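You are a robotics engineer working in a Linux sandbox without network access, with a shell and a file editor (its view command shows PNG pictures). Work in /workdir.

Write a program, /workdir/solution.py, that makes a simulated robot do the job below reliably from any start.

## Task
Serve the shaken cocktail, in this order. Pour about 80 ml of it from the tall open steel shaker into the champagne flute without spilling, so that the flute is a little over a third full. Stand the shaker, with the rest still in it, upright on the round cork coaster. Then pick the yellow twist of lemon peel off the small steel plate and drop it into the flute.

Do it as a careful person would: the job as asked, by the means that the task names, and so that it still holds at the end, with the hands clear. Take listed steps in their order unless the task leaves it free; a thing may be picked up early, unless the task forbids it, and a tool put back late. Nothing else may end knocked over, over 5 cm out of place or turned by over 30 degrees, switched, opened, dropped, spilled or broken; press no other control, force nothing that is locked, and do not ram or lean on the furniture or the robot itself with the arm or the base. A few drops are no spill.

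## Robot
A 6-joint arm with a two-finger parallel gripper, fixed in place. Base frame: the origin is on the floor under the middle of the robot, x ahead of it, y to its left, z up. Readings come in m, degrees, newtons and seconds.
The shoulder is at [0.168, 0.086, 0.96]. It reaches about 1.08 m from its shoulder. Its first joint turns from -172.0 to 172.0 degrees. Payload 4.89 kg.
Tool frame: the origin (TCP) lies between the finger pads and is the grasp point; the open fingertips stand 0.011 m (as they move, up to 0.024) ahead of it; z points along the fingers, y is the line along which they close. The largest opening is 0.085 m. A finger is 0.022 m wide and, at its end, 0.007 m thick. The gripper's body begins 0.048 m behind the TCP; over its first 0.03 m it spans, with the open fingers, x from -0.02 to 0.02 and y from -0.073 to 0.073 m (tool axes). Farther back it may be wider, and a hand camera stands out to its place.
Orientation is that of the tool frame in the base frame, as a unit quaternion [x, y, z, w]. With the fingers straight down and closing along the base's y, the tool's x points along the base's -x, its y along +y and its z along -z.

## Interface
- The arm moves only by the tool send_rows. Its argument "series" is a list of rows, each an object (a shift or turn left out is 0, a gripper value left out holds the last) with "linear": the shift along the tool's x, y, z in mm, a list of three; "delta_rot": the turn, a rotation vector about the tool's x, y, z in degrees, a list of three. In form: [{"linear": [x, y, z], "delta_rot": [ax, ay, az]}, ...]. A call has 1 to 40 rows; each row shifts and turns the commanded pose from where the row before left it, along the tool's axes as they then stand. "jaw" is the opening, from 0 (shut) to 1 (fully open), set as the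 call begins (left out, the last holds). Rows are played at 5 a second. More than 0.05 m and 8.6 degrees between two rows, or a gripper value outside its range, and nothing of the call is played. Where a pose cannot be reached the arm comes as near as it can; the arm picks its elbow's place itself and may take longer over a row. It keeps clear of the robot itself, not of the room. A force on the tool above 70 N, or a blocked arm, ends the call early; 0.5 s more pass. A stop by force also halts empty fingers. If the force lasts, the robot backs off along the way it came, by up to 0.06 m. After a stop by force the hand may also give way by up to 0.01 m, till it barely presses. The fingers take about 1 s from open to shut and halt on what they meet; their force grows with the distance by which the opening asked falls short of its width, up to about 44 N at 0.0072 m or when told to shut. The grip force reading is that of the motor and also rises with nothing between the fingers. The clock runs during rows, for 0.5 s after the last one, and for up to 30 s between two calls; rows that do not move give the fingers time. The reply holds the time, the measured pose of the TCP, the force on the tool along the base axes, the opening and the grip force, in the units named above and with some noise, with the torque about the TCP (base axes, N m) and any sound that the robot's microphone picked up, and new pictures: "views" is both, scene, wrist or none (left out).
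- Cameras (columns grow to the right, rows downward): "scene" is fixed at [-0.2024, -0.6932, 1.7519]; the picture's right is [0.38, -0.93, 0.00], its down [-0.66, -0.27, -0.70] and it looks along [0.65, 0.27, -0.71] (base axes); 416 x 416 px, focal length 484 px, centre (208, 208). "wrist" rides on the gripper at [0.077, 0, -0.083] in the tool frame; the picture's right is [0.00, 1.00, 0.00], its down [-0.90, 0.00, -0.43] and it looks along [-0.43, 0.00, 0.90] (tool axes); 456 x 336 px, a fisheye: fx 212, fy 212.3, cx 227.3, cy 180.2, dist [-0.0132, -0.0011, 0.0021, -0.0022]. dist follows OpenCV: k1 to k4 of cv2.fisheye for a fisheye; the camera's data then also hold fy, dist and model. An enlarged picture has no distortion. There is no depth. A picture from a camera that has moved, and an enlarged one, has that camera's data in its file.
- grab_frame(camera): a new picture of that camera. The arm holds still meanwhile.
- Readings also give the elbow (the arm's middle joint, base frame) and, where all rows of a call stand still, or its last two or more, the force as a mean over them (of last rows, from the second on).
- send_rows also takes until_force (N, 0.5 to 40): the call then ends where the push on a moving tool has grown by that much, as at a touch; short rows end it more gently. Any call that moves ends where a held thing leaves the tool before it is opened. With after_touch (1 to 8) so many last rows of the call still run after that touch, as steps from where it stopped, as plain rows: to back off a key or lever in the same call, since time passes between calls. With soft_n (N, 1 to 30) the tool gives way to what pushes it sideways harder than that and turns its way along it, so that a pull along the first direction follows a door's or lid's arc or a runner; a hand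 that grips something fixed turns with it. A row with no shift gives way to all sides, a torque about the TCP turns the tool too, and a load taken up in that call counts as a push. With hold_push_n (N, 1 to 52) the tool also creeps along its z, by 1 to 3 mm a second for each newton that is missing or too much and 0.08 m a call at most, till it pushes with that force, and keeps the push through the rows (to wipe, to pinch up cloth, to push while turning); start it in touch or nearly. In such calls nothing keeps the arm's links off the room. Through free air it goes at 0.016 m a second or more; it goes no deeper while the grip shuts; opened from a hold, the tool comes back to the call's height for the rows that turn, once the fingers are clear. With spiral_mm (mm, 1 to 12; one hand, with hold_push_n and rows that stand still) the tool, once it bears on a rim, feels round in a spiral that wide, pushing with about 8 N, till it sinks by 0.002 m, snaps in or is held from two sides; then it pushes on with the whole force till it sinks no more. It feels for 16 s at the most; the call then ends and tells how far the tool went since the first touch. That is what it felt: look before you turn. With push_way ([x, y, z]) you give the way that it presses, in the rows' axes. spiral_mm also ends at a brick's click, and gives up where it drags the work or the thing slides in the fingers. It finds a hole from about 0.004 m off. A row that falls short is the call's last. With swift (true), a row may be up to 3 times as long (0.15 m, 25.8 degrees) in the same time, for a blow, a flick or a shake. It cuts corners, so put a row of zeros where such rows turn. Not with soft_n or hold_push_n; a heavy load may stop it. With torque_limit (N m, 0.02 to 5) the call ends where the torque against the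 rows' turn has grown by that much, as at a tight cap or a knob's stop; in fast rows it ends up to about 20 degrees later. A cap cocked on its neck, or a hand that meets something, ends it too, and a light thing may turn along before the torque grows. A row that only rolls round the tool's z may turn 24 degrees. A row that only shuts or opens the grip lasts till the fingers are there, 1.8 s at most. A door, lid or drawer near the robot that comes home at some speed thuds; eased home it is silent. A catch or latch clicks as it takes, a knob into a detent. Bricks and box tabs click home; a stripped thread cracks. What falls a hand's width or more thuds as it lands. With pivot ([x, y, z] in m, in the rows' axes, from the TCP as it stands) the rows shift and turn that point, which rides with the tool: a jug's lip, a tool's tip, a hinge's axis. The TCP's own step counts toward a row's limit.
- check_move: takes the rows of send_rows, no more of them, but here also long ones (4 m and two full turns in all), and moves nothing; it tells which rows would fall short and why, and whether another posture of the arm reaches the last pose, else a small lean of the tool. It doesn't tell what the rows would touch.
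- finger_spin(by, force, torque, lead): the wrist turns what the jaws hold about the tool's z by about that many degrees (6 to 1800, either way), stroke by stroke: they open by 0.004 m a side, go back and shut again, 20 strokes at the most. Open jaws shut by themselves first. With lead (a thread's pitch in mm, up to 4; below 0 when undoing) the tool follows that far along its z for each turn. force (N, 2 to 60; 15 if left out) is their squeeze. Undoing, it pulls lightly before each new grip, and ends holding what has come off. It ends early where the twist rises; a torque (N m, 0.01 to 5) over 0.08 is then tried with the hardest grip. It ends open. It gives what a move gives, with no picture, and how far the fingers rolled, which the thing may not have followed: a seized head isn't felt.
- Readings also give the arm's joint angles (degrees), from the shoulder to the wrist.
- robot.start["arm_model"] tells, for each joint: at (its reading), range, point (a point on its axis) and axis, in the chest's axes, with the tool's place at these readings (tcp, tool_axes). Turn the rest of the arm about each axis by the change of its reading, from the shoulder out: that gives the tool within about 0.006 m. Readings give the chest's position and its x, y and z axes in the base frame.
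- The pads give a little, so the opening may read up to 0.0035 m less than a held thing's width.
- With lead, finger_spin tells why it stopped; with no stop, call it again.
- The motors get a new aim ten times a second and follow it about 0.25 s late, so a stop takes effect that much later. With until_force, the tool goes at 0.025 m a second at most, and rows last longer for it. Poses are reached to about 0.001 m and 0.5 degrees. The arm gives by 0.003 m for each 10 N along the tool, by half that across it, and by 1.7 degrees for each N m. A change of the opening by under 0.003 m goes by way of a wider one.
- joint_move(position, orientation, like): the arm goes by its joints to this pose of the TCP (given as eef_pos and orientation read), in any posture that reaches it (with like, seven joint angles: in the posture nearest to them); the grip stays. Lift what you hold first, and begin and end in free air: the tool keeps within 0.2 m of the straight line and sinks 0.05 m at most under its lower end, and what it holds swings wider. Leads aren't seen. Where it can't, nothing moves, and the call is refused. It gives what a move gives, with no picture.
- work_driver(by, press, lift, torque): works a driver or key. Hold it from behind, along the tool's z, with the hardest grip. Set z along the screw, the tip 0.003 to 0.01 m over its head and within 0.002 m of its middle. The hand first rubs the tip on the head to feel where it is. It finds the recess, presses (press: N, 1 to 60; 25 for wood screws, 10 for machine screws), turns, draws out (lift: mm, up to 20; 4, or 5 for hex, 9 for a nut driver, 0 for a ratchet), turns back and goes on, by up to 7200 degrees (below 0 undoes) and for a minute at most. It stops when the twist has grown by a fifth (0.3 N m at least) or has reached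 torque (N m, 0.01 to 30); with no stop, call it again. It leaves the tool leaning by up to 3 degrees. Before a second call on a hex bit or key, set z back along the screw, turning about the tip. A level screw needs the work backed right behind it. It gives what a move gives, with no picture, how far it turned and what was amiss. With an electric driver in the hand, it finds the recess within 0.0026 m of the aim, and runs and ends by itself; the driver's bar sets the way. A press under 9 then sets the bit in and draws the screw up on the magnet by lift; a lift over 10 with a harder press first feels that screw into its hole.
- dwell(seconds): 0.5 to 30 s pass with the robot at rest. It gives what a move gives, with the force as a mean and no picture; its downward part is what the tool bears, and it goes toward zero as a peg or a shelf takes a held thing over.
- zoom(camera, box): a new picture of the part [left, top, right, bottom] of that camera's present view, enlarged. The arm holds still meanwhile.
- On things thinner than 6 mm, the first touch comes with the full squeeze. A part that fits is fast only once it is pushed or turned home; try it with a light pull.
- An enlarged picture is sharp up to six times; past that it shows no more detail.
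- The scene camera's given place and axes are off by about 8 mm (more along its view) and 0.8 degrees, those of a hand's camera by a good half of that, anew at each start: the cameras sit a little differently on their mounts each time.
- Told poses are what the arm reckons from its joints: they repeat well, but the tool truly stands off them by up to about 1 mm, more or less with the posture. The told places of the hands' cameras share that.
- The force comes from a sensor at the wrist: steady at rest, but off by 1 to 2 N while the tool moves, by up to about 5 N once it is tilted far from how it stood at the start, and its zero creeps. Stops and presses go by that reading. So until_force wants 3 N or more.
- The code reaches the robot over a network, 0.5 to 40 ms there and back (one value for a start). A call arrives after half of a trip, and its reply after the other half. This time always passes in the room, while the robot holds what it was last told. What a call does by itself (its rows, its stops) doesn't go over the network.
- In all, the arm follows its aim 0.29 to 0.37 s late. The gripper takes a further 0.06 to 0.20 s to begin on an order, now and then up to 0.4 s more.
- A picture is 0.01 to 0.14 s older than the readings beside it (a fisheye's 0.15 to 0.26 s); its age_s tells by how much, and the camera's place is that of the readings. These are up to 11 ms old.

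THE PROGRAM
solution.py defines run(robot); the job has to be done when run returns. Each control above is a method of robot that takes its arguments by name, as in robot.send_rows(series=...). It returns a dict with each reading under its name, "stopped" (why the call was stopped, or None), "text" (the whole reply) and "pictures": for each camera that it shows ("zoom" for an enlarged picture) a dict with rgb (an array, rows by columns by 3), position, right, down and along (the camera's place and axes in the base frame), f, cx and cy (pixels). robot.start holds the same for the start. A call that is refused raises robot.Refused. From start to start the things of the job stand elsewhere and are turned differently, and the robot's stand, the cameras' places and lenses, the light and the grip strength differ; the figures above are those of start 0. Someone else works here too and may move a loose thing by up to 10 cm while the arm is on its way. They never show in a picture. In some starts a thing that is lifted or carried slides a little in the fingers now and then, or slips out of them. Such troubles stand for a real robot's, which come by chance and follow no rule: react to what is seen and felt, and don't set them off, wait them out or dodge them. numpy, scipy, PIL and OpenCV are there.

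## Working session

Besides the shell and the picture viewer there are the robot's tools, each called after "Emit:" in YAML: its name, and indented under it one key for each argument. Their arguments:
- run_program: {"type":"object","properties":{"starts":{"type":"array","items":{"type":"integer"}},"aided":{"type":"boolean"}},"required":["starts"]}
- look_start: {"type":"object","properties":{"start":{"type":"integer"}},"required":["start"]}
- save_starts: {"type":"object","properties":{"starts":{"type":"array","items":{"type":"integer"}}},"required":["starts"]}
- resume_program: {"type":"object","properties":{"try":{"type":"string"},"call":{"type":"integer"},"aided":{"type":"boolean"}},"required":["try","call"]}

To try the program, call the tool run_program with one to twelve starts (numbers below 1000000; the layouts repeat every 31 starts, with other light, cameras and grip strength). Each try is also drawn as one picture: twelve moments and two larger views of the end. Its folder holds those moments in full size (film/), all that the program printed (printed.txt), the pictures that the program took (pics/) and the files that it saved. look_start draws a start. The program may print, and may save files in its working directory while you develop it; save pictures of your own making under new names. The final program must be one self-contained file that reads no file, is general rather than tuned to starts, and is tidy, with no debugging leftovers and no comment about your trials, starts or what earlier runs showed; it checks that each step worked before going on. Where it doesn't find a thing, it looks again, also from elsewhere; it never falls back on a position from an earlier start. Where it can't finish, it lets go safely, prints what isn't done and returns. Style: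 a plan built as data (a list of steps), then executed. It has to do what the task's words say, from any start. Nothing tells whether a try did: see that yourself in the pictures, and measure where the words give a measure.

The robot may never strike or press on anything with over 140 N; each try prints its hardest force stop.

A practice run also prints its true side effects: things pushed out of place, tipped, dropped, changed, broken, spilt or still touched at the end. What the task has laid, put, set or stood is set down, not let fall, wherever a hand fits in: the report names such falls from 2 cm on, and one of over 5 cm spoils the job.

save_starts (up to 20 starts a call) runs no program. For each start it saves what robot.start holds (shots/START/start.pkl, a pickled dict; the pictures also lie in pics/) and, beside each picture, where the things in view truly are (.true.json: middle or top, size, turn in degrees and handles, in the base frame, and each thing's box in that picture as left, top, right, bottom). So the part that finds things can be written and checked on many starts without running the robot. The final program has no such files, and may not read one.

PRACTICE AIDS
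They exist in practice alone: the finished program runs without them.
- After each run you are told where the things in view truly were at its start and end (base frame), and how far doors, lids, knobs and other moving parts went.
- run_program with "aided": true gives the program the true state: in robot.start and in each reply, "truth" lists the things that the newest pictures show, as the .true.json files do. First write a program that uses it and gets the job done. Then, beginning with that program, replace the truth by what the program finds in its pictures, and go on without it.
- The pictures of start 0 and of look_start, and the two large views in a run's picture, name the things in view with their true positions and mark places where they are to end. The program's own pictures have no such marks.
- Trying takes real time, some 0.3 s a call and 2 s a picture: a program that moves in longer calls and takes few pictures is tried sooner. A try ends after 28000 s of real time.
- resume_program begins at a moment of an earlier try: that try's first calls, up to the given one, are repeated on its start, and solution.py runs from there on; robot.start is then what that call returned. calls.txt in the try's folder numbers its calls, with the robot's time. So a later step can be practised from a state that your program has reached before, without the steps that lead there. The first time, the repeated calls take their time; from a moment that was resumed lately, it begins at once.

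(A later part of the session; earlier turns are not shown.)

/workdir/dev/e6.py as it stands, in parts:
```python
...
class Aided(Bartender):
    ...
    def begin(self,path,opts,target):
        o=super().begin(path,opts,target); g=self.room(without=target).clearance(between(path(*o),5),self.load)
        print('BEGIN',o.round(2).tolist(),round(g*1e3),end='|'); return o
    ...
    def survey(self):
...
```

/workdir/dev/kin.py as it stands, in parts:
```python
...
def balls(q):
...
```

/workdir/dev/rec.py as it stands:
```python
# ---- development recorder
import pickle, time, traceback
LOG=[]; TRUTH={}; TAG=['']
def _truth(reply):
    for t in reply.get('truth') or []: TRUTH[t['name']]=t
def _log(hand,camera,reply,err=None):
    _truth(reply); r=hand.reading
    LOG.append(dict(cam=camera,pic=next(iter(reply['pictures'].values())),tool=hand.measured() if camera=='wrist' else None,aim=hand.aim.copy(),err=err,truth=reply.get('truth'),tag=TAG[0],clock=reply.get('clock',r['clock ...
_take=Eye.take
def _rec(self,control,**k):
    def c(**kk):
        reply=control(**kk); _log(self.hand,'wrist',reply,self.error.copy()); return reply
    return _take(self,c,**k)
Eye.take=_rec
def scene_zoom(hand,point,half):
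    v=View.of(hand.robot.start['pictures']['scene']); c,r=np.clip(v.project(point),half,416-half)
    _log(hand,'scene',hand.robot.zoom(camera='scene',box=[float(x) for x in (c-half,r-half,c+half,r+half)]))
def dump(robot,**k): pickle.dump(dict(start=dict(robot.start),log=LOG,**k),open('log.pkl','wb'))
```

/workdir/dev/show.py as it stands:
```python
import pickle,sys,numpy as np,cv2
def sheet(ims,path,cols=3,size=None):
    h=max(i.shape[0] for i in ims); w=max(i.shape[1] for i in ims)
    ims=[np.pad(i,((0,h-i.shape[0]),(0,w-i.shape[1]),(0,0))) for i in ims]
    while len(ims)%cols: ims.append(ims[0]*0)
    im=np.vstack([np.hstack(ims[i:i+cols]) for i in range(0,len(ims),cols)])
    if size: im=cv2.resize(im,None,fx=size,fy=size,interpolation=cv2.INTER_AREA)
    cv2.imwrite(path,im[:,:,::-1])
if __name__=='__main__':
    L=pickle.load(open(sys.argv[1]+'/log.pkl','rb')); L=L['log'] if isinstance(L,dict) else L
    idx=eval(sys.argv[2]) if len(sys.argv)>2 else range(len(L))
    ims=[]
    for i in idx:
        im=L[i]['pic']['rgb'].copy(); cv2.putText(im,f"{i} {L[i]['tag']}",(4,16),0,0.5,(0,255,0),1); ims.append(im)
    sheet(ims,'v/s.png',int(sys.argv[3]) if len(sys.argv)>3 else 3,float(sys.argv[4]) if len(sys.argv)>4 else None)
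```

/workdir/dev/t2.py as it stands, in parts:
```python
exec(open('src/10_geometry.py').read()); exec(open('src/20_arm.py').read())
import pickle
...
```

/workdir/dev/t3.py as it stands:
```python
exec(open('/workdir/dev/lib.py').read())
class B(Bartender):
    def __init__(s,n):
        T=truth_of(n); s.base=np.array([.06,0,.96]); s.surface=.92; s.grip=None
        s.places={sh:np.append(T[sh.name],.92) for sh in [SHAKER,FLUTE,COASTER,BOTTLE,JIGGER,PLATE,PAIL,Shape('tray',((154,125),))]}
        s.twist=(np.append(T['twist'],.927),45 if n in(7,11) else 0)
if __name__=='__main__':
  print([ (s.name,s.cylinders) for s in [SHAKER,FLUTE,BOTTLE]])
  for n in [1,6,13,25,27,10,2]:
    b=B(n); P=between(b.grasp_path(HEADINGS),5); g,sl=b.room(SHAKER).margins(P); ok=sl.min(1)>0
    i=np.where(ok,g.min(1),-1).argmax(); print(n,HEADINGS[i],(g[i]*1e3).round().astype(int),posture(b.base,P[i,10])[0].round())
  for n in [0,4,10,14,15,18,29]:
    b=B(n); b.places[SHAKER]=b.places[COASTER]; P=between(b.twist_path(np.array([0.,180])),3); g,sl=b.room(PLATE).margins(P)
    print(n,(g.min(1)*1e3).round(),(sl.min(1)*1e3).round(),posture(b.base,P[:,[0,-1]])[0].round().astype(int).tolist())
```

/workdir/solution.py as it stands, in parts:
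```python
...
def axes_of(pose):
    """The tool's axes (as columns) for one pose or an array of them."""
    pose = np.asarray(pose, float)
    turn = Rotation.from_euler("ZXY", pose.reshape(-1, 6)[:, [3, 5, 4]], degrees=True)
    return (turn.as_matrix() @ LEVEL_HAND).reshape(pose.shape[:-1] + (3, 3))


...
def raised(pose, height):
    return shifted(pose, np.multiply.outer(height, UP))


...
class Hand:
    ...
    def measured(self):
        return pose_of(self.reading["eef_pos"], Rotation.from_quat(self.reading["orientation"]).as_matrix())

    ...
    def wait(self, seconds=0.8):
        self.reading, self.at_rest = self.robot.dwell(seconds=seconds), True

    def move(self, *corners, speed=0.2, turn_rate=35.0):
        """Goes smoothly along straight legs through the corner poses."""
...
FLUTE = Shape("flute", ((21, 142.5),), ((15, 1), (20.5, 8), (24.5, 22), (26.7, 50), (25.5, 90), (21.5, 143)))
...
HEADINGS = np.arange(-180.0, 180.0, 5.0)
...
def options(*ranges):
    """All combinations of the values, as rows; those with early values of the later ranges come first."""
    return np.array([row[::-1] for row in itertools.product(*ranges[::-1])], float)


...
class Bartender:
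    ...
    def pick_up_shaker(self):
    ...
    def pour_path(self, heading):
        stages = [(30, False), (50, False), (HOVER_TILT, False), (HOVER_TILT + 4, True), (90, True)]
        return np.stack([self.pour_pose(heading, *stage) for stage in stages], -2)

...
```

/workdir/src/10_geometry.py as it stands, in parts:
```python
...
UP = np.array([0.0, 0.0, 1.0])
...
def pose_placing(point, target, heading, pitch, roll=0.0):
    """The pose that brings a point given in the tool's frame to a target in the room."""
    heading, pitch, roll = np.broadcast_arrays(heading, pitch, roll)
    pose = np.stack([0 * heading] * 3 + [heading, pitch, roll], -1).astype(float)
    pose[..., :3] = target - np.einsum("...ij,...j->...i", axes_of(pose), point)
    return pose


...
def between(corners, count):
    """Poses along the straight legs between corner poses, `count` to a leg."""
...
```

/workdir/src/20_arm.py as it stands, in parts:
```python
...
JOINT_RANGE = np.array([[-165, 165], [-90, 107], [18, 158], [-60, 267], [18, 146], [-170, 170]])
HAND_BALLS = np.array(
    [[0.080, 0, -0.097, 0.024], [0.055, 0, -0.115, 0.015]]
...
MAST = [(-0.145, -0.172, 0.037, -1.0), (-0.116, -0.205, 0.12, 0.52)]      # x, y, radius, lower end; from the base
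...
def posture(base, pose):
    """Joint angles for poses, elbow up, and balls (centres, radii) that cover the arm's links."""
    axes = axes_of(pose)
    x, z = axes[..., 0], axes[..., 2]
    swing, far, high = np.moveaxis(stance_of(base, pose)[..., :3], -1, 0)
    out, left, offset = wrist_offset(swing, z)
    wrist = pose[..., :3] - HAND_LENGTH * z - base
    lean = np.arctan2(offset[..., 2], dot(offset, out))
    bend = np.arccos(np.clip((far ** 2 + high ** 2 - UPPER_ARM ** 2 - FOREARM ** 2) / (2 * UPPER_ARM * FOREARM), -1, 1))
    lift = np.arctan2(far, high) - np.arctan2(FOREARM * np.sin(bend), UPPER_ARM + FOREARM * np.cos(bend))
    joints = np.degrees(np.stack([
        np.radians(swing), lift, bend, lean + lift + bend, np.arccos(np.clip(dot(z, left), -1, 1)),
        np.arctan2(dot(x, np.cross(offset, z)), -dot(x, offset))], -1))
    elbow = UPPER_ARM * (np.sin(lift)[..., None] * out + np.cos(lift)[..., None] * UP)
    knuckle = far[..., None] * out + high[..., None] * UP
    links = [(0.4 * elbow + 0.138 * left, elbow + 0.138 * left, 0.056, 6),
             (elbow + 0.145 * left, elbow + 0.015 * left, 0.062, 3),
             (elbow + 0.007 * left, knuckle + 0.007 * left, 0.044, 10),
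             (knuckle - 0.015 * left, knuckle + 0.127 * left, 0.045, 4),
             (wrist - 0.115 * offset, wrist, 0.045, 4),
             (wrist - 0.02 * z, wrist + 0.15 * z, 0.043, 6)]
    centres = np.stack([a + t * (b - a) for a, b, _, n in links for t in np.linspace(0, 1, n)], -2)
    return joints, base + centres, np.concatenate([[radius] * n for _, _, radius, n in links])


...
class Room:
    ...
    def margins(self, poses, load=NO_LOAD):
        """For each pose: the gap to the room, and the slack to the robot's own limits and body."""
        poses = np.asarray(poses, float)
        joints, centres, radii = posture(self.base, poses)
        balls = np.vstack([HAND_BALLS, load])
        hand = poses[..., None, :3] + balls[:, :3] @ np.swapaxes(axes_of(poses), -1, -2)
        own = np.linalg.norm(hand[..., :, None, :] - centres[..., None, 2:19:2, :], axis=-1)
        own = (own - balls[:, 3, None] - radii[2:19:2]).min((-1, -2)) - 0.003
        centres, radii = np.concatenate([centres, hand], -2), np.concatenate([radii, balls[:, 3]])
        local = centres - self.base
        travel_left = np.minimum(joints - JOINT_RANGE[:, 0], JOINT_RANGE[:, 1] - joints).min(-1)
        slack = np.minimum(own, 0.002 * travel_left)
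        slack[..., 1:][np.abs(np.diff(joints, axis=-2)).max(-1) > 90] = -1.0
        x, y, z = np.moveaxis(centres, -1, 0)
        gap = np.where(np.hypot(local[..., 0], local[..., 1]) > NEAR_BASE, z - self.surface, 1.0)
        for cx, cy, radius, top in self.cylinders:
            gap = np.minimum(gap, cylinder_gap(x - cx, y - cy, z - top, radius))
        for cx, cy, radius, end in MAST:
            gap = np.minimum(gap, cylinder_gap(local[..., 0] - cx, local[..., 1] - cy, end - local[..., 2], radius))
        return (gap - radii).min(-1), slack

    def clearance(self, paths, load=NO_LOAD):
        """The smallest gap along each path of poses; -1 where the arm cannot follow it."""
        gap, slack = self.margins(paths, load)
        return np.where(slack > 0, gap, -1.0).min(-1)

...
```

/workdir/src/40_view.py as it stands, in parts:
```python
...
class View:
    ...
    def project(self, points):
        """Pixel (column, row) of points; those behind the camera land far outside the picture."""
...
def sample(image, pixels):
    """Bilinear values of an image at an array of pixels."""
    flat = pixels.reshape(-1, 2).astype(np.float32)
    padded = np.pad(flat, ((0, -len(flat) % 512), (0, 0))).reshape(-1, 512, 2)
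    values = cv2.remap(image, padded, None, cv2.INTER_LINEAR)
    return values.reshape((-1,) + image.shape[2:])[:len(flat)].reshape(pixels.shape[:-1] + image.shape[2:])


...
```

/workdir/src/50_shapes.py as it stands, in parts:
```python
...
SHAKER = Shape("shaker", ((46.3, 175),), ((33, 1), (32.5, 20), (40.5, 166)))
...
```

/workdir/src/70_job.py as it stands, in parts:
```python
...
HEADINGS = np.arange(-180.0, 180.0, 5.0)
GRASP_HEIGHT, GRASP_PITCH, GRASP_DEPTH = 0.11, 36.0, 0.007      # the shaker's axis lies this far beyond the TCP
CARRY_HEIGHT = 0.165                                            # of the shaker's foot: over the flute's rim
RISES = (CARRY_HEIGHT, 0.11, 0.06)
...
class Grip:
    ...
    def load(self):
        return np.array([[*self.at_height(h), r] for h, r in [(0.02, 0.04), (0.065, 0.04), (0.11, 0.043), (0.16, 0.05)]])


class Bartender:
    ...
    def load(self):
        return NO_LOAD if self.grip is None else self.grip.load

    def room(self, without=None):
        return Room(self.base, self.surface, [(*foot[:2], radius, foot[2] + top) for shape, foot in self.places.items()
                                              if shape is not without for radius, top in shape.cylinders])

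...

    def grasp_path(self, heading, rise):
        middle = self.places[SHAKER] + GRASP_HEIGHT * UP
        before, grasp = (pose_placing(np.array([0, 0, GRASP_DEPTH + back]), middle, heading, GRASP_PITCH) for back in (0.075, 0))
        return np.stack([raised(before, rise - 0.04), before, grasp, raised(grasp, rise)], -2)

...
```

View /workdir/v/s.png

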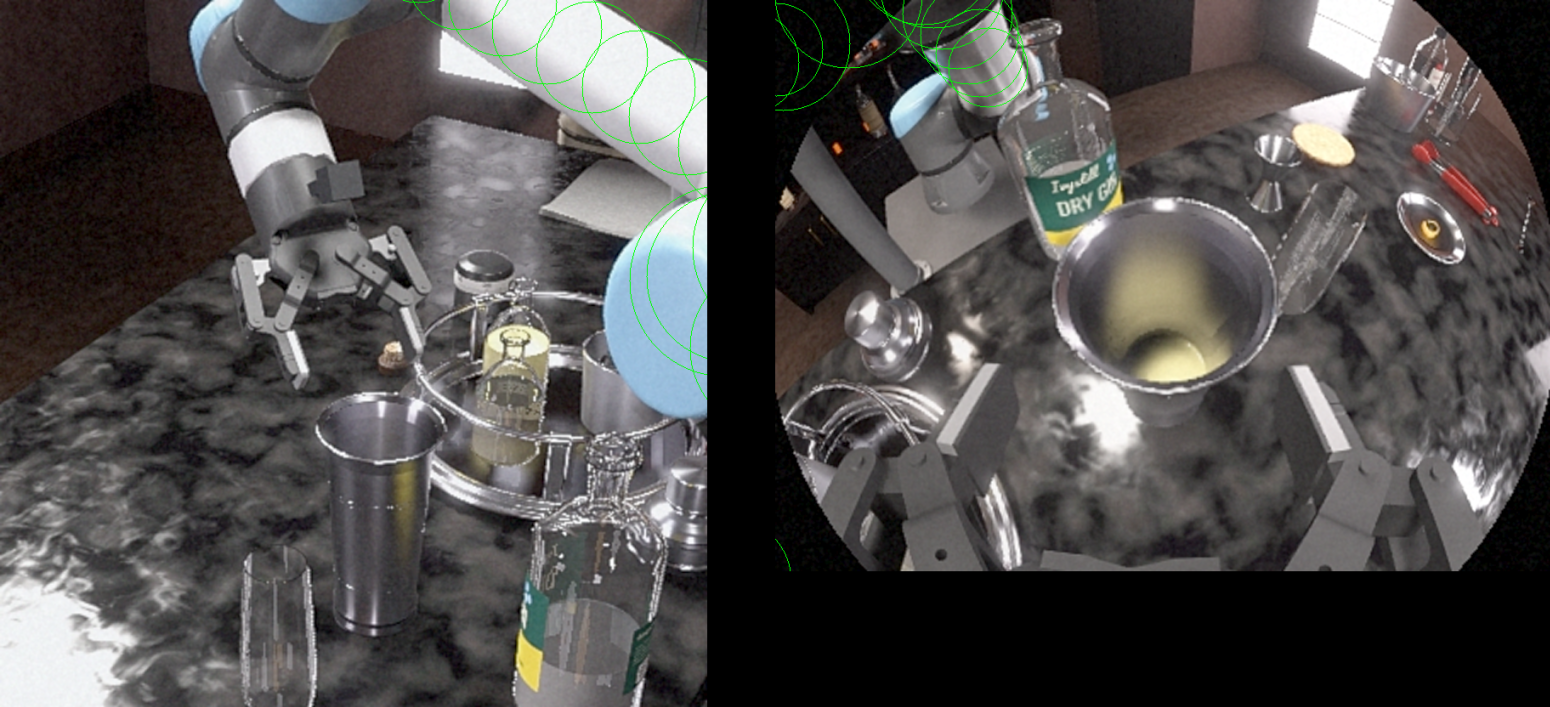

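```bash
cd /workdir && python3 - <<'E'
s=open('src/20_arm.py').read()
s=s.replace('''    links = [(0.4 * elbow + 0.138 * left, elbow + 0.138 * left, 0.056, 6),
             (elbow + 0.145 * left, elbow + 0.015 * left, 0.062, 3),
             (elbow + 0.007 * left, knuckle + 0.007 * left, 0.044, 10),
             (knuckle - 0.015 * left, knuckle + 0.127 * left, 0.045, 4),
             (wrist - 0.115 * offset, wrist, 0.045, 4),
             (wrist - 0.02 * z, wrist + 0.15 * z, 0.043, 6)]
    centres = np.stack([a + t * (b - a) for a, b, _, n in links for t in np.linspace(0, 1, n)], -2)
    return joints, base + centres, np.concatenate([[radius] * n for _, _, radius, n in links])
''','''    links = [(0.4 * elbow + 0.138 * left, elbow + 0.138 * left), (elbow + 0.165 * left, elbow + 0.015 * left),
             (elbow + 0.007 * left, knuckle + 0.007 * left), (knuckle - 0.015 * left, knuckle + 0.127 * left),
             (wrist - 0.115 * offset, wrist), (wrist - 0.02 * z, wrist + 0.15 * z)]
    centres = [a + t * (b - a) for (a, b), count in zip(links, LINK_BALLS) for t in np.linspace(0, 1, count)]
    return joints, base + np.stack(centres, -2)
''')
s=s.replace('''HAND_BALLS = np''','''LINK_BALLS = (6, 3, 10, 4, 4, 6)                  # upper arm, elbow, forearm and the three links of the wrist
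LINK_RADII = np.repeat([0.056, 0.062, 0.044, 0.045, 0.045, 0.043], LINK_BALLS)
LINK_BERTH = np.repeat([0.025, 0.035, 0.015, 0.015, 0.01, 0.0], LINK_BALLS)       # kept from things in addition
HAND_BALLS = np''')
s=s.replace("and balls (centres, radii) that cover","and the centres of the balls that cover")
s=s.replace("joints, centres, radii = posture(self.base, poses)","joints, centres = posture(self.base, poses)")
s=s.replace("radii[2:19:2]","LINK_RADII[2:19:2]").replace("np.concatenate([radii, balls[:, 3]])","np.concatenate([LINK_RADII, balls[:, 3]])")
s=s.replace('''        for cx, cy, radius, end in MAST:''','''        gap[..., :len(LINK_BERTH)] -= LINK_BERTH
        for cx, cy, radius, end in MAST:''')
open('src/20_arm.py','w').write(s)
E
cat src/[1-7]*.py dev/rec.py dev/e6.py > solution.py; (python3 dev/fake.py "range(0,16)" >/tmp/a.txt &  python3 dev/fake.py "range(16,31)" >/tmp/b.txt; wait); cat /tmp/a.txt /tmp/b.txt | grep -o "start [0-9]*\|SETBACK[^|]*\|BEGIN[^|]*\|Error.*" | sed 's/BEGIN//; s/\.0//g; s/\[0, 90\] 15//; s/0.16\] 16/]/' | tr '\n' ' ' | sed 's/start/|/g' | tr -s ' '
cat > dev/e8.py <<'E'
def run(robot):
    b=Aided(robot); b.eye.enlarge=lambda *a:None; b.go_and_face=lambda *a:None; b.confirm=lambda s:None
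    b.survey(); b.pick_up_shaker(); h=b.hand; print()
    last=[None]
    def look(tag):
        r=robot.grab_frame(camera='wrist'); _truth(r); t=TRUTH['cocktail shaker']; p=h.measured(); c=(np.array(t['centre'])-p[:3])@axes_of(p)*1e3
        if last[0] is None or np.linalg.norm(c-last[0])>1.8: print(tag,h.reading['clock'],c.round().astype(int),round(p[4]),t['tilt'],h.reading['opening'],h.reading['grip_force'],end=' | '); last[0]=c
    try:
        h.move(raised(h.aim,0.12),speed=0.05); p=h.aim.copy(); h.wait(); look('up')
        for k in range(2):
            for tag,d,kw in [('still',0,{}),('slow',[0.06,0,0.03,0,0,0],dict(speed=0.02)),('fast',[0.1,0,0.03,0,0,0],dict(speed=0.25)),('slowtilt',[0,0,0.02,0,60,0],dict(turn_rate=8)),('fasttilt',[0,0,0.02,0,50,0],dict(turn_rate=35)),('turn',[0,0,0.02,20,30,0],dict(turn_rate=35))]:
                for q in (p+d,p):
                    if tag=='still': h.wait(4)
                    else: h.move(q,**kw); h.wait(0.5)
                    look(tag)
    except Setback as e: print('SETBACK',e); look('end')
E
cat src/[1-7]*.py dev/rec.py dev/e6.py dev/e8.py > solution.py
```

```text
| 0 [175, 0.16] 53 [-145] 80 [-140, ] [15] 67 | 1 [45, 0.11] 16 [60] 61 [55, ] [30] 27 | 2 [-170, 0.16] 40 [165] 56 [-170, ] [-125] 23 | 3 [170, 0.16] 66 [-160] 61 [-135, ] [0] 15 | 4 [50, 0.16] 46 [20] 68 [30, ] [-130] 30 | 5 [175, 0.16] 57 [-175] 90 [-150, ] [-35] 64 | 6 [130, 0.11] 37 [-170] 76 [-175, ] [20] 31 | 7 [65, 0.16] 52 [100] 58 [110, ] [-155] 57 | 8 [160, 0.16] 65 [170] 66 [-155, ] [35] 49 | 9 [155, 0.16] 67 [165] 78 [-140, ] [0, 80] 15 [-45] 72 | 10 [-165, 0.16] 25 [-170] 68 [-140, ] [15] 26 | 11 [-125, 0.16] 66 [-150] 96 [-125, ] [45] 96 | 12 [170, 0.16] 47 [130] 52 [-170, ] [-130] 31 | 13 [160, 0.16] 52 [-165] 73 [-105, ] [-120] 23 | 14 [-155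, 0.16] 66 [-160] 64 [-140, ] [10] 23 | 15 [-175, 0.16] 43 [-180] 52 [-145, ] [-130] 49 | 16 [55, 0.16] 58 [50] 92 [-35, ] [40] 64 | 17 [45, 0.11] 35 [50] 72 [-170, ] [30] 47 | 18 [-155, 0.16] 53 [-165] 73 [-145, ] [10] 27 | 19 [-160, 0.16] 39 [-170] 56 [-145, ] [-125] 45 | 20 [160, 0.16] 53 [-150] 60 [-100, ] [10] 45 | 21 [-160, 0.16] 19 [-160] 72 [-150, ] [20] 29 | 22 [-170, 0.16] 39 [-150] 98 [-145, ] [15] 55 | 23 [-180, 0.16] 34 [-180] 61 [-150, ] [25] 37 | 24 [150, 0.16] 47 [145] 71 [-155, ] [45] 57 | 25 [150, 0.16] 56 [-165] 73 [-115, ] [-115] 10 | 26 [160, 0.16] 66 [170] 76 [-150, ] [45] 76 | 27 [125, 0.11] 33 [125] 51 [-155, ] [-130] 10 | 28 [-180, 0.16] 41 [-170] 81 [-145, ] [-55] 66 | 29 [170, 0.16] 55 [10] 53 [-150, ] [5] 37 | 30 [160, 0.16] 56 [-150] 59 [-140, ] [5] 34 
```

Emit:
run_program:
  starts: [37,48,62,65]
  aided: true

```text
start 37: the program ran to its end; ended at 33 s after 18 calls; force stops 0; side effects: shaker is still touched; picture: runs/016_start37/film.png
truly, at the start (base frame, m): cocktail shaker middle [0.073, -0.545, 1.008], turned 4.0 degrees; champagne flute middle [0.318, -0.652, 0.991], turned -31.0 degrees; coaster middle [0.409, -0.412, 0.923], turned 172.0 degrees; lemon twist middle [0.468, -0.659, 0.927], turned 0.0 degrees; Ivystill gin bottle middle [0.074, -0.428, 1.036], turned 6.0 degrees
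truly, at the end (base frame, m): cocktail shaker middle [0.072, -0.544, 1.236], turned 8.0 degrees; champagne flute middle [0.318, -0.652, 0.991], turned -31.0 degrees; lemon twist middle [0.468, -0.659, 0.927], turned 0.0 degrees; Ivystill gin bottle middle [0.074, -0.428, 1.036], turned 6.0 degrees; jigger middle [0.281, -0.495, 0.958], turned 0.0 degrees; shaker cap middle [-0.16, -0.428, 0.988], turned 0.0 degrees; strainer lid middle [-0.16, -0.428, 0.958], turned 0.0 degrees
BEGIN [130.0, 0.11] 37|survey2 grip [-17   0  20] 36.0 1 0.0751|
up 23.0 [-16   0  22] 36 2 0.0747 29.1 | SETBACK the arm fell short of its pose

start 48: the program ran to its end; ended at 38 s after 18 calls; force stops 0; side effects: shaker is still touched; picture: runs/016_start48/film.png
truly, at the start (base frame, m): cocktail shaker middle [0.226, -0.552, 1.008], turned 105.0 degrees; champagne flute middle [0.362, -0.561, 0.991], turned -59.0 degrees; coaster middle [0.441, -0.427, 0.923], turned 20.0 degrees; lemon twist middle [0.518, -0.609, 0.927], turned 0.0 degrees; sugar syrup bottle middle [-0.159, -0.572, 0.985], turned -75.0 degrees; shaker cap middle [-0.11, -0.378, 0.988], turned 0.0 degrees; Ivystill gin bottle middle [0.124, -0.378, 1.036], turned 6.0 degrees; ice cube middle [-0.242, -0.508, 0.99], turned -2.0 degrees; strainer lid middle [-0.11, -0.378, 0.958], turned 0.0 degrees; lemon juice bottle middle [-0.252, -0.608, 0.985], turned -5.0 degrees; ice cube middle [-0.246, -0.49, 0.966], turned 0.0 degrees; gallery tray middle [-0.212, -0.548, 0.963], turned 0.0 degrees; ice cube middle [-0.284, -0.505, 0.989], turned 3.0 degrees; ice cube middle [-0.263, -0.521, 0.965], turned -1.0 degrees; ice cup middle [-0.262, -0.5, 0.964], turned 0.0 degrees; foil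 cork cage middle [-0.409, -0.474, 1.205], turned 0.0 degrees
truly, at the end (base frame, m): cocktail shaker middle [0.271, -0.55, 1.258], turned 105.0 degrees; champagne flute middle [0.362, -0.561, 0.991], turned -59.0 degrees; coaster middle [0.441, -0.427, 0.923], turned 20.0 degrees; lemon twist middle [0.518, -0.609, 0.927], turned 0.0 degrees; jigger middle [0.331, -0.445, 0.958], turned 0.0 degrees; Ivystill gin bottle middle [0.124, -0.378, 1.036], turned 6.0 degrees; garnish plate middle [0.52, -0.61, 0.926], turned 0.0 degrees
BEGIN [45.0, 0.11] 35|survey2 grip [-17   0  21] 36.0 0 0.0748|
up 24.9 [-17   0  21] 36 0 0.0748 22.3 | SETBACK the arm fell short of its pose

start 62: the program ran to its end; ended at 35 s after 18 calls; force stops 0; side effects: shaker is still touched; picture: runs/016_start62/film.png
truly, at the start (base frame, m): cocktail shaker middle [0.233, -0.592, 1.008], turned -106.0 degrees; champagne flute middle [0.429, -0.678, 0.991], turned -103.0 degrees; coaster middle [0.531, -0.49, 0.923], turned 66.0 degrees; lemon twist middle [0.568, -0.659, 0.927], turned 0.0 degrees; Ivystill gin bottle middle [0.174, -0.428, 1.036], turned 6.0 degrees; shaker cap middle [-0.06, -0.428, 0.988], turned 0.0 degrees; sugar syrup bottle middle [-0.109, -0.622, 0.985], turned -75.0 degrees; strainer lid middle [-0.06, -0.428, 0.958], turned 0.0 degrees; ice cube middle [-0.192, -0.558, 0.99], turned -2.0 degrees; ice cube middle [-0.196, -0.54, 0.966], turned 0.0 degrees; gallery tray middle [-0.162, -0.598, 0.963], turned 0.0 degrees; ice cube middle [-0.234, -0.555, 0.989], turned 3.0 degrees; ice cube middle [-0.213, -0.571, 0.965], turned -1.0 degrees; lemon juice bottle middle [-0.202, -0.658, 0.985], turned -5.0 degrees; ice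 cup middle [-0.212, -0.55, 0.964], turned 0.0 degrees; ice cube middle [-0.228, -0.538, 0.966], turned 0.0 degrees
truly, at the end (base frame, m): cocktail shaker middle [0.243, -0.591, 1.297], turned -106.0 degrees; champagne flute middle [0.429, -0.678, 0.991], turned -103.0 degrees; coaster middle [0.531, -0.49, 0.923], turned 66.0 degrees; lemon twist middle [0.568, -0.659, 0.927], turned 0.0 degrees; Ivystill gin bottle middle [0.174, -0.428, 1.036], turned 6.0 degrees; jigger middle [0.381, -0.495, 0.958], turned 0.0 degrees
BEGIN [-180.0, 0.16] 54|survey2 grip [-18   0  21] 36.0 0 0.0751|
up 23.8 [-18   0  21] 36 0 0.0751 32.9 | SETBACK the arm fell short of its pose

start 65: the program ran to its end; ended at 36 s after 18 calls; force stops 0; side effects: shaker is still touched; picture: runs/016_start65/film.png
truly, at the start (base frame, m): cocktail shaker middle [0.212, -0.594, 1.008], turned -147.0 degrees; champagne flute middle [0.207, -0.756, 0.991], turned 165.0 degrees; coaster middle [0.497, -0.447, 0.923], turned -45.0 degrees; lemon twist middle [0.518, -0.659, 0.927], turned 0.0 degrees; Ivystill gin bottle middle [0.124, -0.428, 1.036], turned 6.0 degrees; jigger middle [0.331, -0.495, 0.958], turned 0.0 degrees; shaker cap middle [-0.11, -0.428, 0.988], turned 0.0 degrees; strainer lid middle [-0.11, -0.428, 0.958], turned 0.0 degrees
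truly, at the end (base frame, m): cocktail shaker middle [0.254, -0.593, 1.314], turned -147.0 degrees; champagne flute middle [0.207, -0.756, 0.991], turned 165.0 degrees; coaster middle [0.497, -0.447, 0.923], turned -45.0 degrees; lemon twist middle [0.518, -0.659, 0.927], turned 0.0 degrees; jigger middle [0.331, -0.495, 0.958], turned 0.0 degrees; Ivystill gin bottle middle [0.124, -0.428, 1.036], turned 6.0 degrees
BEGIN [-175.0, 0.16] 66|survey2 grip [-18   0  21] 36.0 0 0.0749|
up 23.6 [-18   0  21] 36 0 0.0749 40.5 | SETBACK the arm fell short of its pose
```

```bash
cd /workdir && cat > dev/e8.py <<'E'
def run(robot):
    b=Aided(robot); b.eye.enlarge=lambda *a:None; b.go_and_face=lambda *a:None; b.confirm=lambda s:None
    b.survey(); b.pick_up_shaker(); h=b.hand; print()
    last=[None]
    def look(tag):
        r=robot.grab_frame(camera='wrist'); _truth(r); t=TRUTH['cocktail shaker']; p=h.measured(); c=(np.array(t['centre'])-p[:3])@axes_of(p)*1e3
        if last[0] is None or np.linalg.norm(c-last[0])>1.8: print(tag,h.reading['clock'],c.round().astype(int),round(p[4]),t['tilt'],h.reading['opening'],h.reading['grip_force'],end=' | '); last[0]=c
    try:
        look('lift'); heading,=b.begin(b.pour_path,options(HEADINGS),FLUTE); h.wait(); look('travel'); P=b.pour_path(heading)
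        for k in range(2):
            for tag,q,kw in [('still',None,{}),('slowtilt',P[2],dict(turn_rate=6)),('fasttilt',P[2],dict(turn_rate=35)),('slow',raised(P[0],-0.0)+[0,0,0,12,0,0],dict(turn_rate=3)),('fast',P[0]+[0,0,0,12,0,0],dict(turn_rate=35))]:
                for p in (q,P[0]):
                    if tag=='still': h.wait(5)
                    else: h.move(p,**kw); h.wait(0.5)
                    look(tag)
        print('end',h.reading['clock'])
    except Setback as e: print('SETBACK',e); look('end')
E
cat src/[1-7]*.py dev/rec.py dev/e6.py dev/e8.py > solution.py; python3 dev/fake.py "[6]" | cut -c1-300
```

```text
start 6 BEGIN [130.0, 0.11] 37|survey2 grip [-18   0  20] 36.0 0.0 0.075|
lift 12.8 [-18   0  20] 36 0.0 0.075 0.0 | BEGIN [-170.0] 76|end 108.8
T 109
```

Emit:
run_program:
  starts: [37,48]
  aided: true

```text
start 37: the program ran to its end; ended at 135 s after 70 calls; force stops 0; side effects: shaker is still touched; picture: runs/017_start37/film.png
truly, at the start (base frame, m): cocktail shaker middle [0.073, -0.545, 1.008], turned 4.0 degrees; champagne flute middle [0.318, -0.652, 0.991], turned -31.0 degrees; coaster middle [0.409, -0.412, 0.923], turned 172.0 degrees; lemon twist middle [0.468, -0.659, 0.927], turned 0.0 degrees; Ivystill gin bottle middle [0.074, -0.428, 1.036], turned 6.0 degrees
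truly, at the end (base frame, m): cocktail shaker middle [0.401, -0.638, 1.171], turned 71.0 degrees; champagne flute middle [0.318, -0.652, 0.991], turned -31.0 degrees; coaster middle [0.409, -0.412, 0.923], turned 172.0 degrees; lemon twist middle [0.468, -0.659, 0.927], turned 0.0 degrees; garnish plate middle [0.47, -0.66, 0.926], turned 0.0 degrees; jigger middle [0.281, -0.495, 0.958], turned 0.0 degrees; ice tongs middle [0.63, -0.638, 0.935], turned 88.0 degrees; ice cube middle [0.666, -0.474, 1.007], turned -151.0 degrees; ice cube middle [0.664, -0.429, 1.007], turned 154.0 degrees; ice cube middle [0.71, -0.45, 1.007], turned 30.0 degrees; ice cube middle [0.707, -0.402, 1.007], turned 92.0 degrees; ice pail middle [0.71, -0.45, 0.97], turned 0.0 degrees; Ivystill gin bottle middle [0.074, -0.428, 1.036], turned 6.0 degrees; ice cube middle [0.75, -0.47, 0.984], turned -61.0 degrees
BEGIN [130.0, 0.11] 37|survey2 grip [-17   0  20] 36.0 1 0.0751|
lift 17.6 [-17   0  20] 36 1 0.0751 30.0 | BEGIN [-170.0] 76|travel 25.6 [-15   0  25] 66 27 0.0751 29.0 | slowtilt 45.5 [-12   0  28] 104 61 0.0744 28.3 | end 135.3

start 48: the program ran to its end; ended at 134 s after 70 calls; force stops 0; side effects: shaker is still touched; picture: runs/017_start48/film.png
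truly, at the start (base frame, m): cocktail shaker middle [0.226, -0.552, 1.008], turned 105.0 degrees; champagne flute middle [0.362, -0.561, 0.991], turned -59.0 degrees; coaster middle [0.441, -0.427, 0.923], turned 20.0 degrees; lemon twist middle [0.518, -0.609, 0.927], turned 0.0 degrees; sugar syrup bottle middle [-0.159, -0.572, 0.985], turned -75.0 degrees; shaker cap middle [-0.11, -0.378, 0.988], turned 0.0 degrees; Ivystill gin bottle middle [0.124, -0.378, 1.036], turned 6.0 degrees; ice cube middle [-0.242, -0.508, 0.99], turned -2.0 degrees; strainer lid middle [-0.11, -0.378, 0.958], turned 0.0 degrees; lemon juice bottle middle [-0.252, -0.608, 0.985], turned -5.0 degrees; ice cube middle [-0.246, -0.49, 0.966], turned 0.0 degrees; gallery tray middle [-0.212, -0.548, 0.963], turned 0.0 degrees; ice cube middle [-0.284, -0.505, 0.989], turned 3.0 degrees; ice cube middle [-0.263, -0.521, 0.965], turned -1.0 degrees; ice cup middle [-0.262, -0.5, 0.964], turned 0.0 degrees; foil cork cage middle [-0.409, -0.474, 1.205], turned 0.0 degrees
truly, at the end (base frame, m): cocktail shaker middle [0.303, -0.632, 1.175], turned 114.0 degrees; champagne flute middle [0.362, -0.561, 0.991], turned -59.0 degrees; coaster middle [0.441, -0.427, 0.923], turned 20.0 degrees; lemon twist middle [0.518, -0.609, 0.927], turned 0.0 degrees; jigger middle [0.331, -0.445, 0.958], turned 0.0 degrees; garnish plate middle [0.52, -0.61, 0.926], turned 0.0 degrees; Ivystill gin bottle middle [0.124, -0.378, 1.036], turned 6.0 degrees
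BEGIN [45.0, 0.11] 35|survey2 grip [-17   0  21] 36.0 0 0.0748|
lift 19.5 [-17   0  21] 36 0 0.0748 22.3 | BEGIN [50.0] 72|end 134.0
```

```bash
cd /workdir && python3 - <<'E'
s=open('src/70_job.py').read()
s=s.replace('''GRASP_HEIGHT, GRASP_PITCH, GRASP_DEPTH = 0.11, 36.0, 0.007      # the shaker's axis lies this far beyond the TCP
''','''GRASP_HEIGHT = 0.11
GRASP_PITCHES = (28.0, 32.0, 36.0)                              # a flat hand reaches deepest round the shaker
''')
s=s.replace('''    def grasp_path(self, heading, rise):
        middle = self.places[SHAKER] + GRASP_HEIGHT * UP
        before, grasp = (pose_placing(np.array([0, 0, GRASP_DEPTH + back]), middle, heading, GRASP_PITCH) for back in (0.075, 0))
''','''    def grasp_path(self, heading, rise, pitch):
        beyond = np.multiply.outer((pitch - GRASP_PITCHES[0]) * 0.0009, UP)       # keeps the palm off the wall
        middle = self.places[SHAKER] + GRASP_HEIGHT * UP
        before, grasp = (pose_placing(beyond + back * UP, middle, heading, pitch) for back in (0.075, 0))
''')
open('src/70_job.py','w').write(s)
E
cat > dev/t4.py <<'E'
__name__='x'; exec(open('/workdir/dev/t3.py').read())
for q5 in (146,150):
  JOINT_RANGE[4,1]=q5; out=[]
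  for n in range(31):
    b=B(n); row=[]
    for p in GRASP_PITCHES:
        O=options(HEADINGS,RISES,[p]); g=b.room(SHAKER).clearance(between(b.grasp_path(*O.T),5)); row.append(int(g.max()*1e3))
    out.append(f'{n}:'+'/'.join(map(str,row)))
  print(q5,' '.join(out))
E
python3 dev/t4.py
```

```text
146 0:36/36/54 1:11/18/15 2:26/30/40 3:59/62/66 4:67/71/74 5:23/53/61 6:29/36/39 7:46/58/64 8:41/59/68 9:33/61/67 10:21/20/25 11:22/62/68 12:-9/0/47 13:18/35/51 14:24/51/68 15:25/37/42 16:57/59/62 17:29/36/38 18:24/52/55 19:25/24/38 20:47/50/57 21:13/10/19 22:20/18/40 23:20/26/37 24:42/44/47 25:26/48/55 26:48/63/68 27:17/28/37 28:10/36/41 29:38/51/55 30:18/50/56
150 0:36/36/54 1:11/18/15 2:26/35/40 3:59/62/66 4:67/71/74 5:23/53/61 6:29/36/39 7:46/58/64 8:41/59/68 9:33/61/67 10:21/25/25 11:29/62/68 12:-9/38/47 13:18/35/51 14:30/66/68 15:25/37/42 16:57/59/62 17:29/36/38 18:28/52/55 19:25/38/38 20:47/50/57 21:13/11/19 22:20/29/40 23:20/26/37 24:42/44/47 25:26/48/55 26:48/63/68 27:17/28/37 28:10/36/41 29:38/51/55 30:18/50/56
```

```bash
cd /workdir && python3 dev/show.py runs/015_start48 "range(18)" 6 0.6 && cp v/s.png v/s1.png && python3 - <<'E'
import pickle
L=pickle.load(open('/workdir/runs/015_start48/log.pkl','rb'))['log']; print([(i,e['tag'][:8],e['cam'][0]) for i,e in enumerate(L)][17:]); print([round(e['pic']['f']) for e in L[:6]],[(e['pic']['cx'],e['pic']['cy']) for e in L[:6]])
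E
python3 dev/show.py runs/015_start48 "[18,20,21,22,23,25,26,34,35,39,41,42,43,45,46,47,48,49,50,51,52,53,54]" 6 0.6
```

```text
[(17, 'survey2', 'w'), (18, 'pick_up_', 'w'), (19, 'pick_up_', 'w'), (20, 'pick_up_', 'w'), (21, 'pick_up_', 'w'), (22, 'pick_up_', 'w'), (23, 'pour', 'w'), (24, 'pour', 'w'), (25, 'pour', 'w'), (26, 'pour76', 'w'), (27, 'pour76', 's'), (28, 'pour78', 'w'), (29, 'pour78', 's'), (30, 'pour80', 'w'), (31, 'pour80', 's'), (32, 'pour81.3', 'w'), (33, 'pour81.3', 's'), (34, 'pour82.3', 'w'), (35, 'pour82.3', 's'), (36, 'pour82.3', 'w'), (37, 'pour82.3', 's'), (38, 'pour82.3', 'w'), (39, 'stand_sh', 'w'), (40, 'stand_sh', 'w'), (41, 'stand_sh', 'w'), (42, 'stand_sh', 'w'), (43, 'stand_sh', 'w'), (44, 'stand_sh', 'w'), (45, 'pick_up_', 'w'), (46, 'pick_up_', 'w'), (47, 'pick_up_', 'w'), (48, 'drop_twi', 'w'), (49, 'drop_twi', 'w'), (50, 'drop_twi', 'w'), (51, 'drop_twi', 'w'), (52, 'drop_twi', 'w'), (53, 'final', 'w'), (54, 'final', 's')]
[244, 484, 244, 487, 733, 482] [(522.7, 522.7), (225.2, 587.1), (-68.3, 524.0), (586.1, 228.6), (225.1, 228.5), (-132.3, 228.4)]
```

View /workdir/v/s1.png

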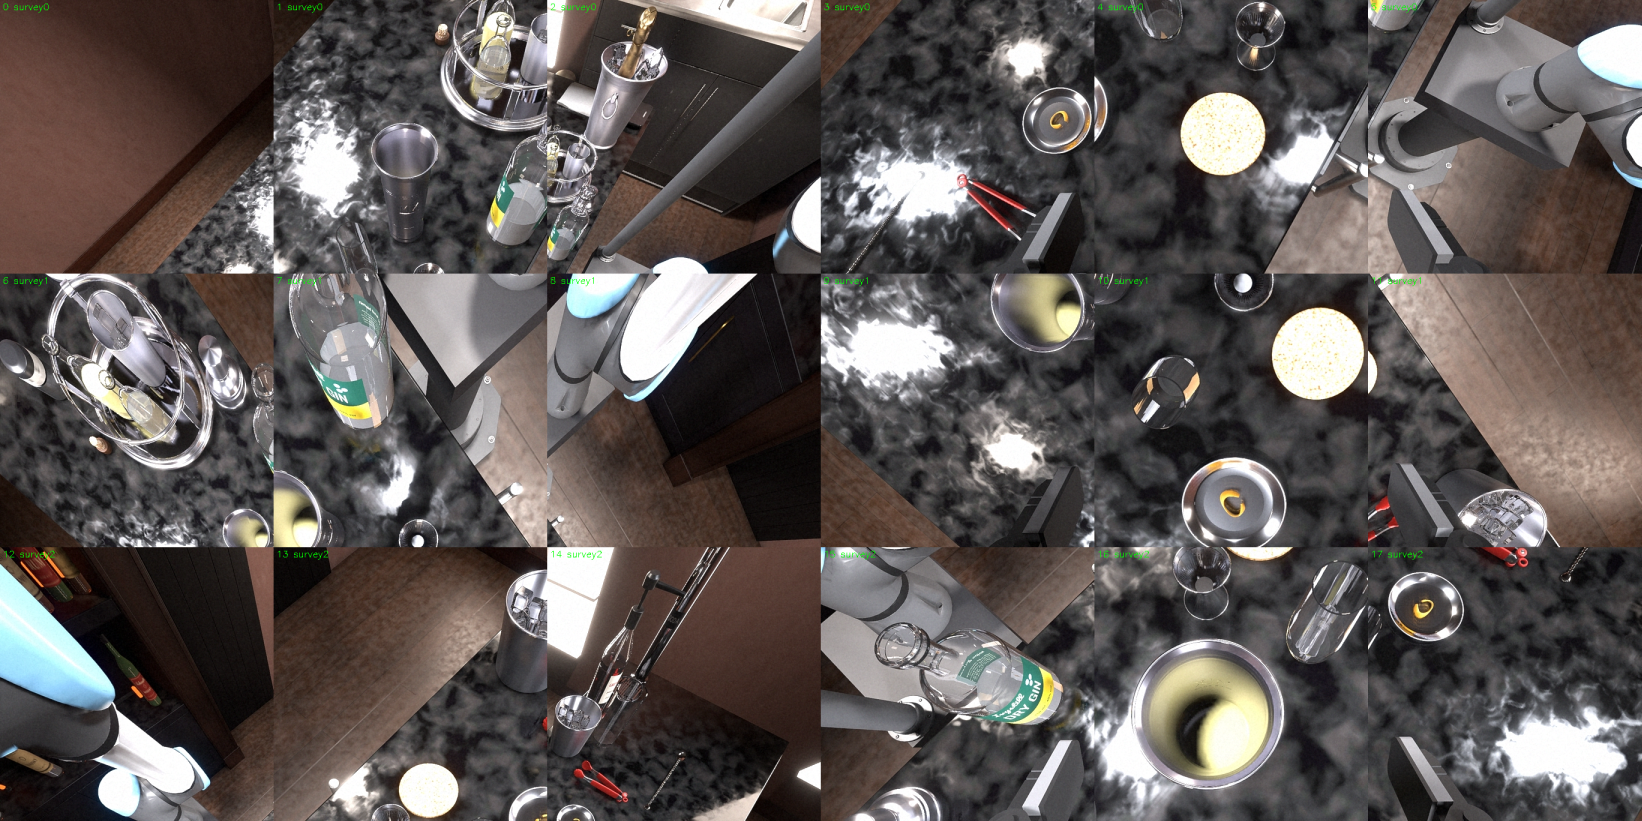

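View /workdir/v/s.png

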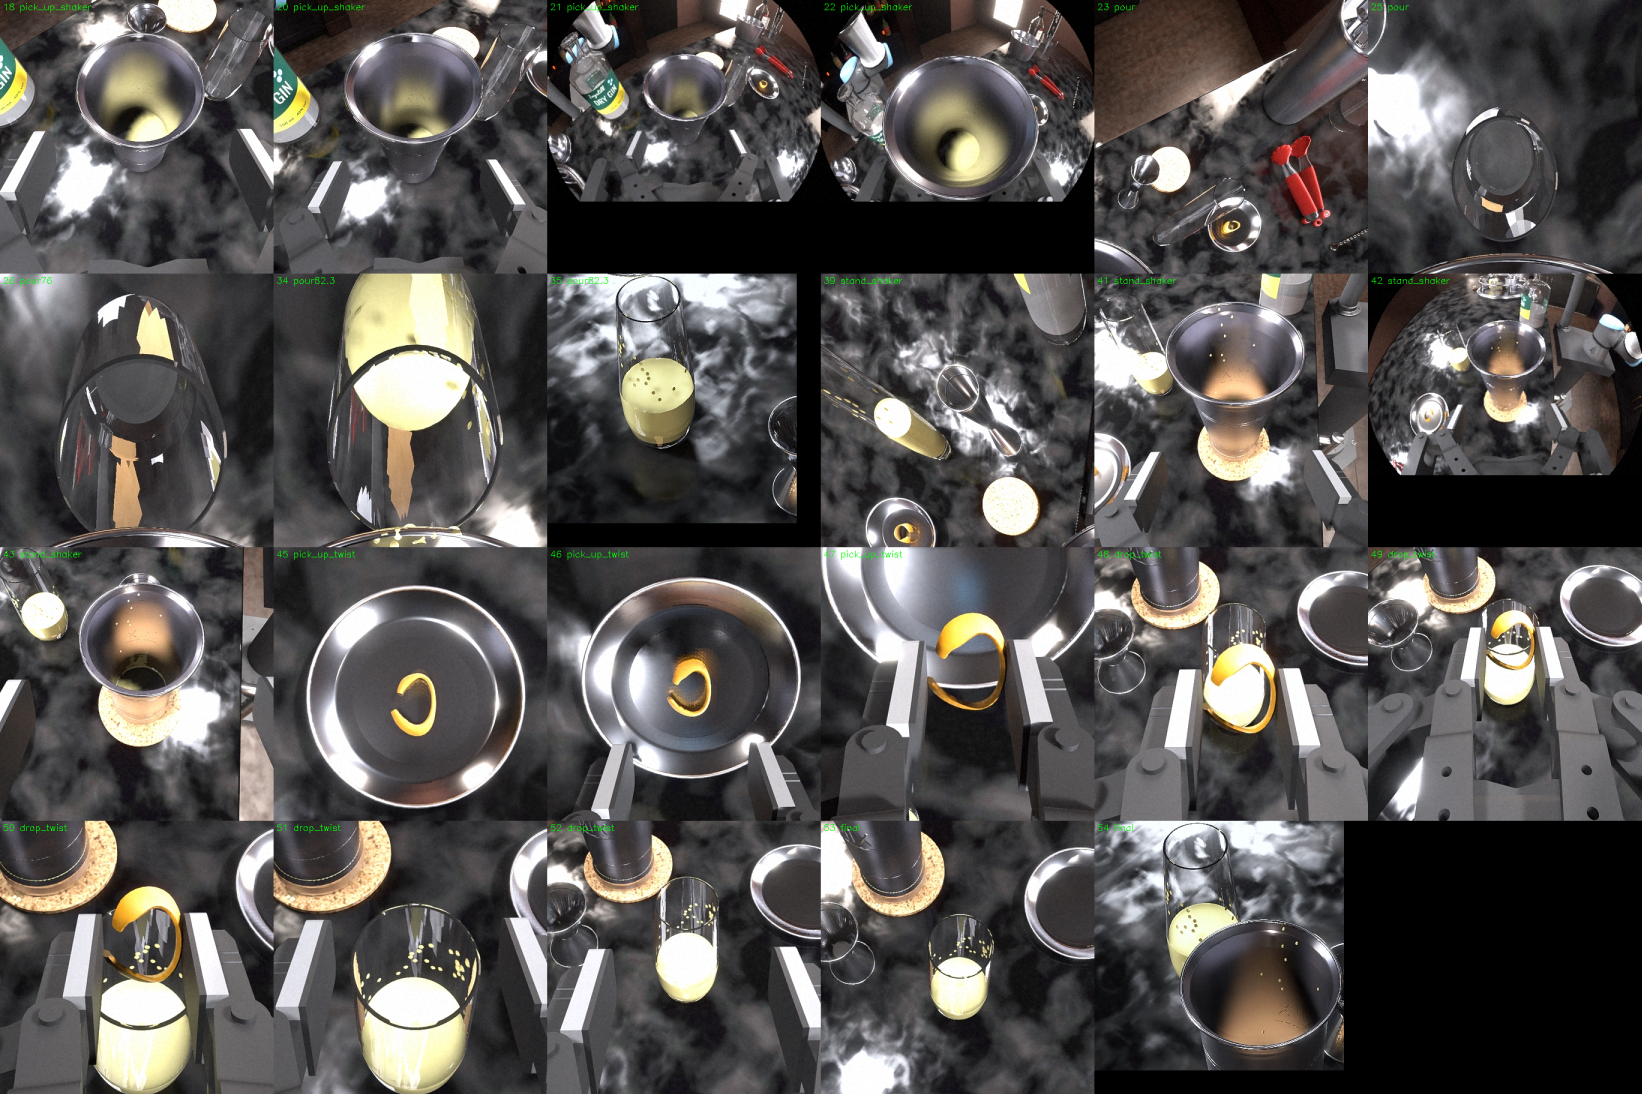

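```bash
cd /workdir && cat > dev/p5.py <<'E'
exec(open('/workdir/dev/lib.py').read())
def g(im): return np.sqrt(im.astype(np.float32).mean(2)+4)
for run in ['015_start48','015_start37']:
  V,T,d=load(run)
  for a,b in [(18,19),(20,21),(41,42),(43,44),(25,24),(36,38)]:
    A,B=V[a][1],V[b][1]
    uu=np.stack(np.meshgrid(np.arange(60,400,2.),np.arange(60,400,2.)),-1); rays=np.concatenate([(uu-A.centre)/A.focal,np.ones(uu.shape[:2]+(1,))],-1)@A.axes.T+A.position
    k=A.focal[0]/B.focal[0]; ga=cv2.GaussianBlur(g(A.rgb),(0,0),1.0*k); gb=cv2.GaussianBlur(g(B.rgb),(0,0),0.8); va=sample(ga,uu); pb=B.project(rays)
    def res(x):
        vb=cv2.remap(cv2.resize(gb,None,fx=4,fy=4,interpolation=cv2.INTER_CUBIC),((pb+x[:2]+0.5)*4-0.5).astype(np.float32),None,cv2.INTER_LINEAR); return (x[2]*vb+x[3]-va).ravel()
    o=optimize.minimize(lambda x:(res(np.r_[x,1,0])-res(np.r_[x,1,0]).mean()).__pow__(2).mean(),[0.1,0.1],method='Nelder-Mead',options=dict(xatol=0.01,initial_simplex=[[0,0],[.5,0],[0,.5]]))
    print(run[4:],a,b,'zoom %.2f'%k,'shift',o.x.round(2),'if continuous',round(0.5/k-0.5,2),A.centre,B.centre)
E
python3 dev/p5.py
```

```text
start48 18 19 zoom 2.11 shift [-0.4  -0.33] if continuous -0.26 [229.  133.4] [227.3 180.2]
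start48 20 21 zoom 1.58 shift [-0.41 -0.36] if continuous -0.18 [228.9 204.9] [227.3 180.2]
start48 41 42 zoom 1.65 shift [-0.41 -0.38] if continuous -0.2 [228.8 230.5] [227.3 180.2]
start48 43 44 zoom 2.64 shift [-0.54 -0.38] if continuous -0.31 [228.9 114. ] [227.3 180.2]
start48 25 24 zoom 2.71 shift [-0.45 -0.33] if continuous -0.32 [225. 684.] [227.3 180.2]
start48 36 38 zoom 2.71 shift [-0.39 -0.26] if continuous -0.32 [225. 684.] [227.3 180.2]
start37 18 19 zoom 2.12 shift [-0.44 -0.36] if continuous -0.26 [227.3 131.8] [227.3 180.2]
start37 20 21 zoom 1.60 shift [-0.3  -0.43] if continuous -0.19 [227.2 202.6] [227.3 180.2]
start37 41 42 zoom 1.65 shift [-0.4  -0.29] if continuous -0.2 [227.2 224.3] [227.3 180.2]
start37 43 44 zoom 2.64 shift [-0.59 -0.34] if continuous -0.31 [230.6 109.7] [227.3 180.2]
start37 25 24 zoom 2.71 shift [-0.44 -0.45] if continuous -0.32 [225. 684.] [227.3 180.2]
start37 36 38 zoom 2.71 shift [-0.39 -0.46] if continuous -0.32 [225. 684.] [227.3 180.2]
```

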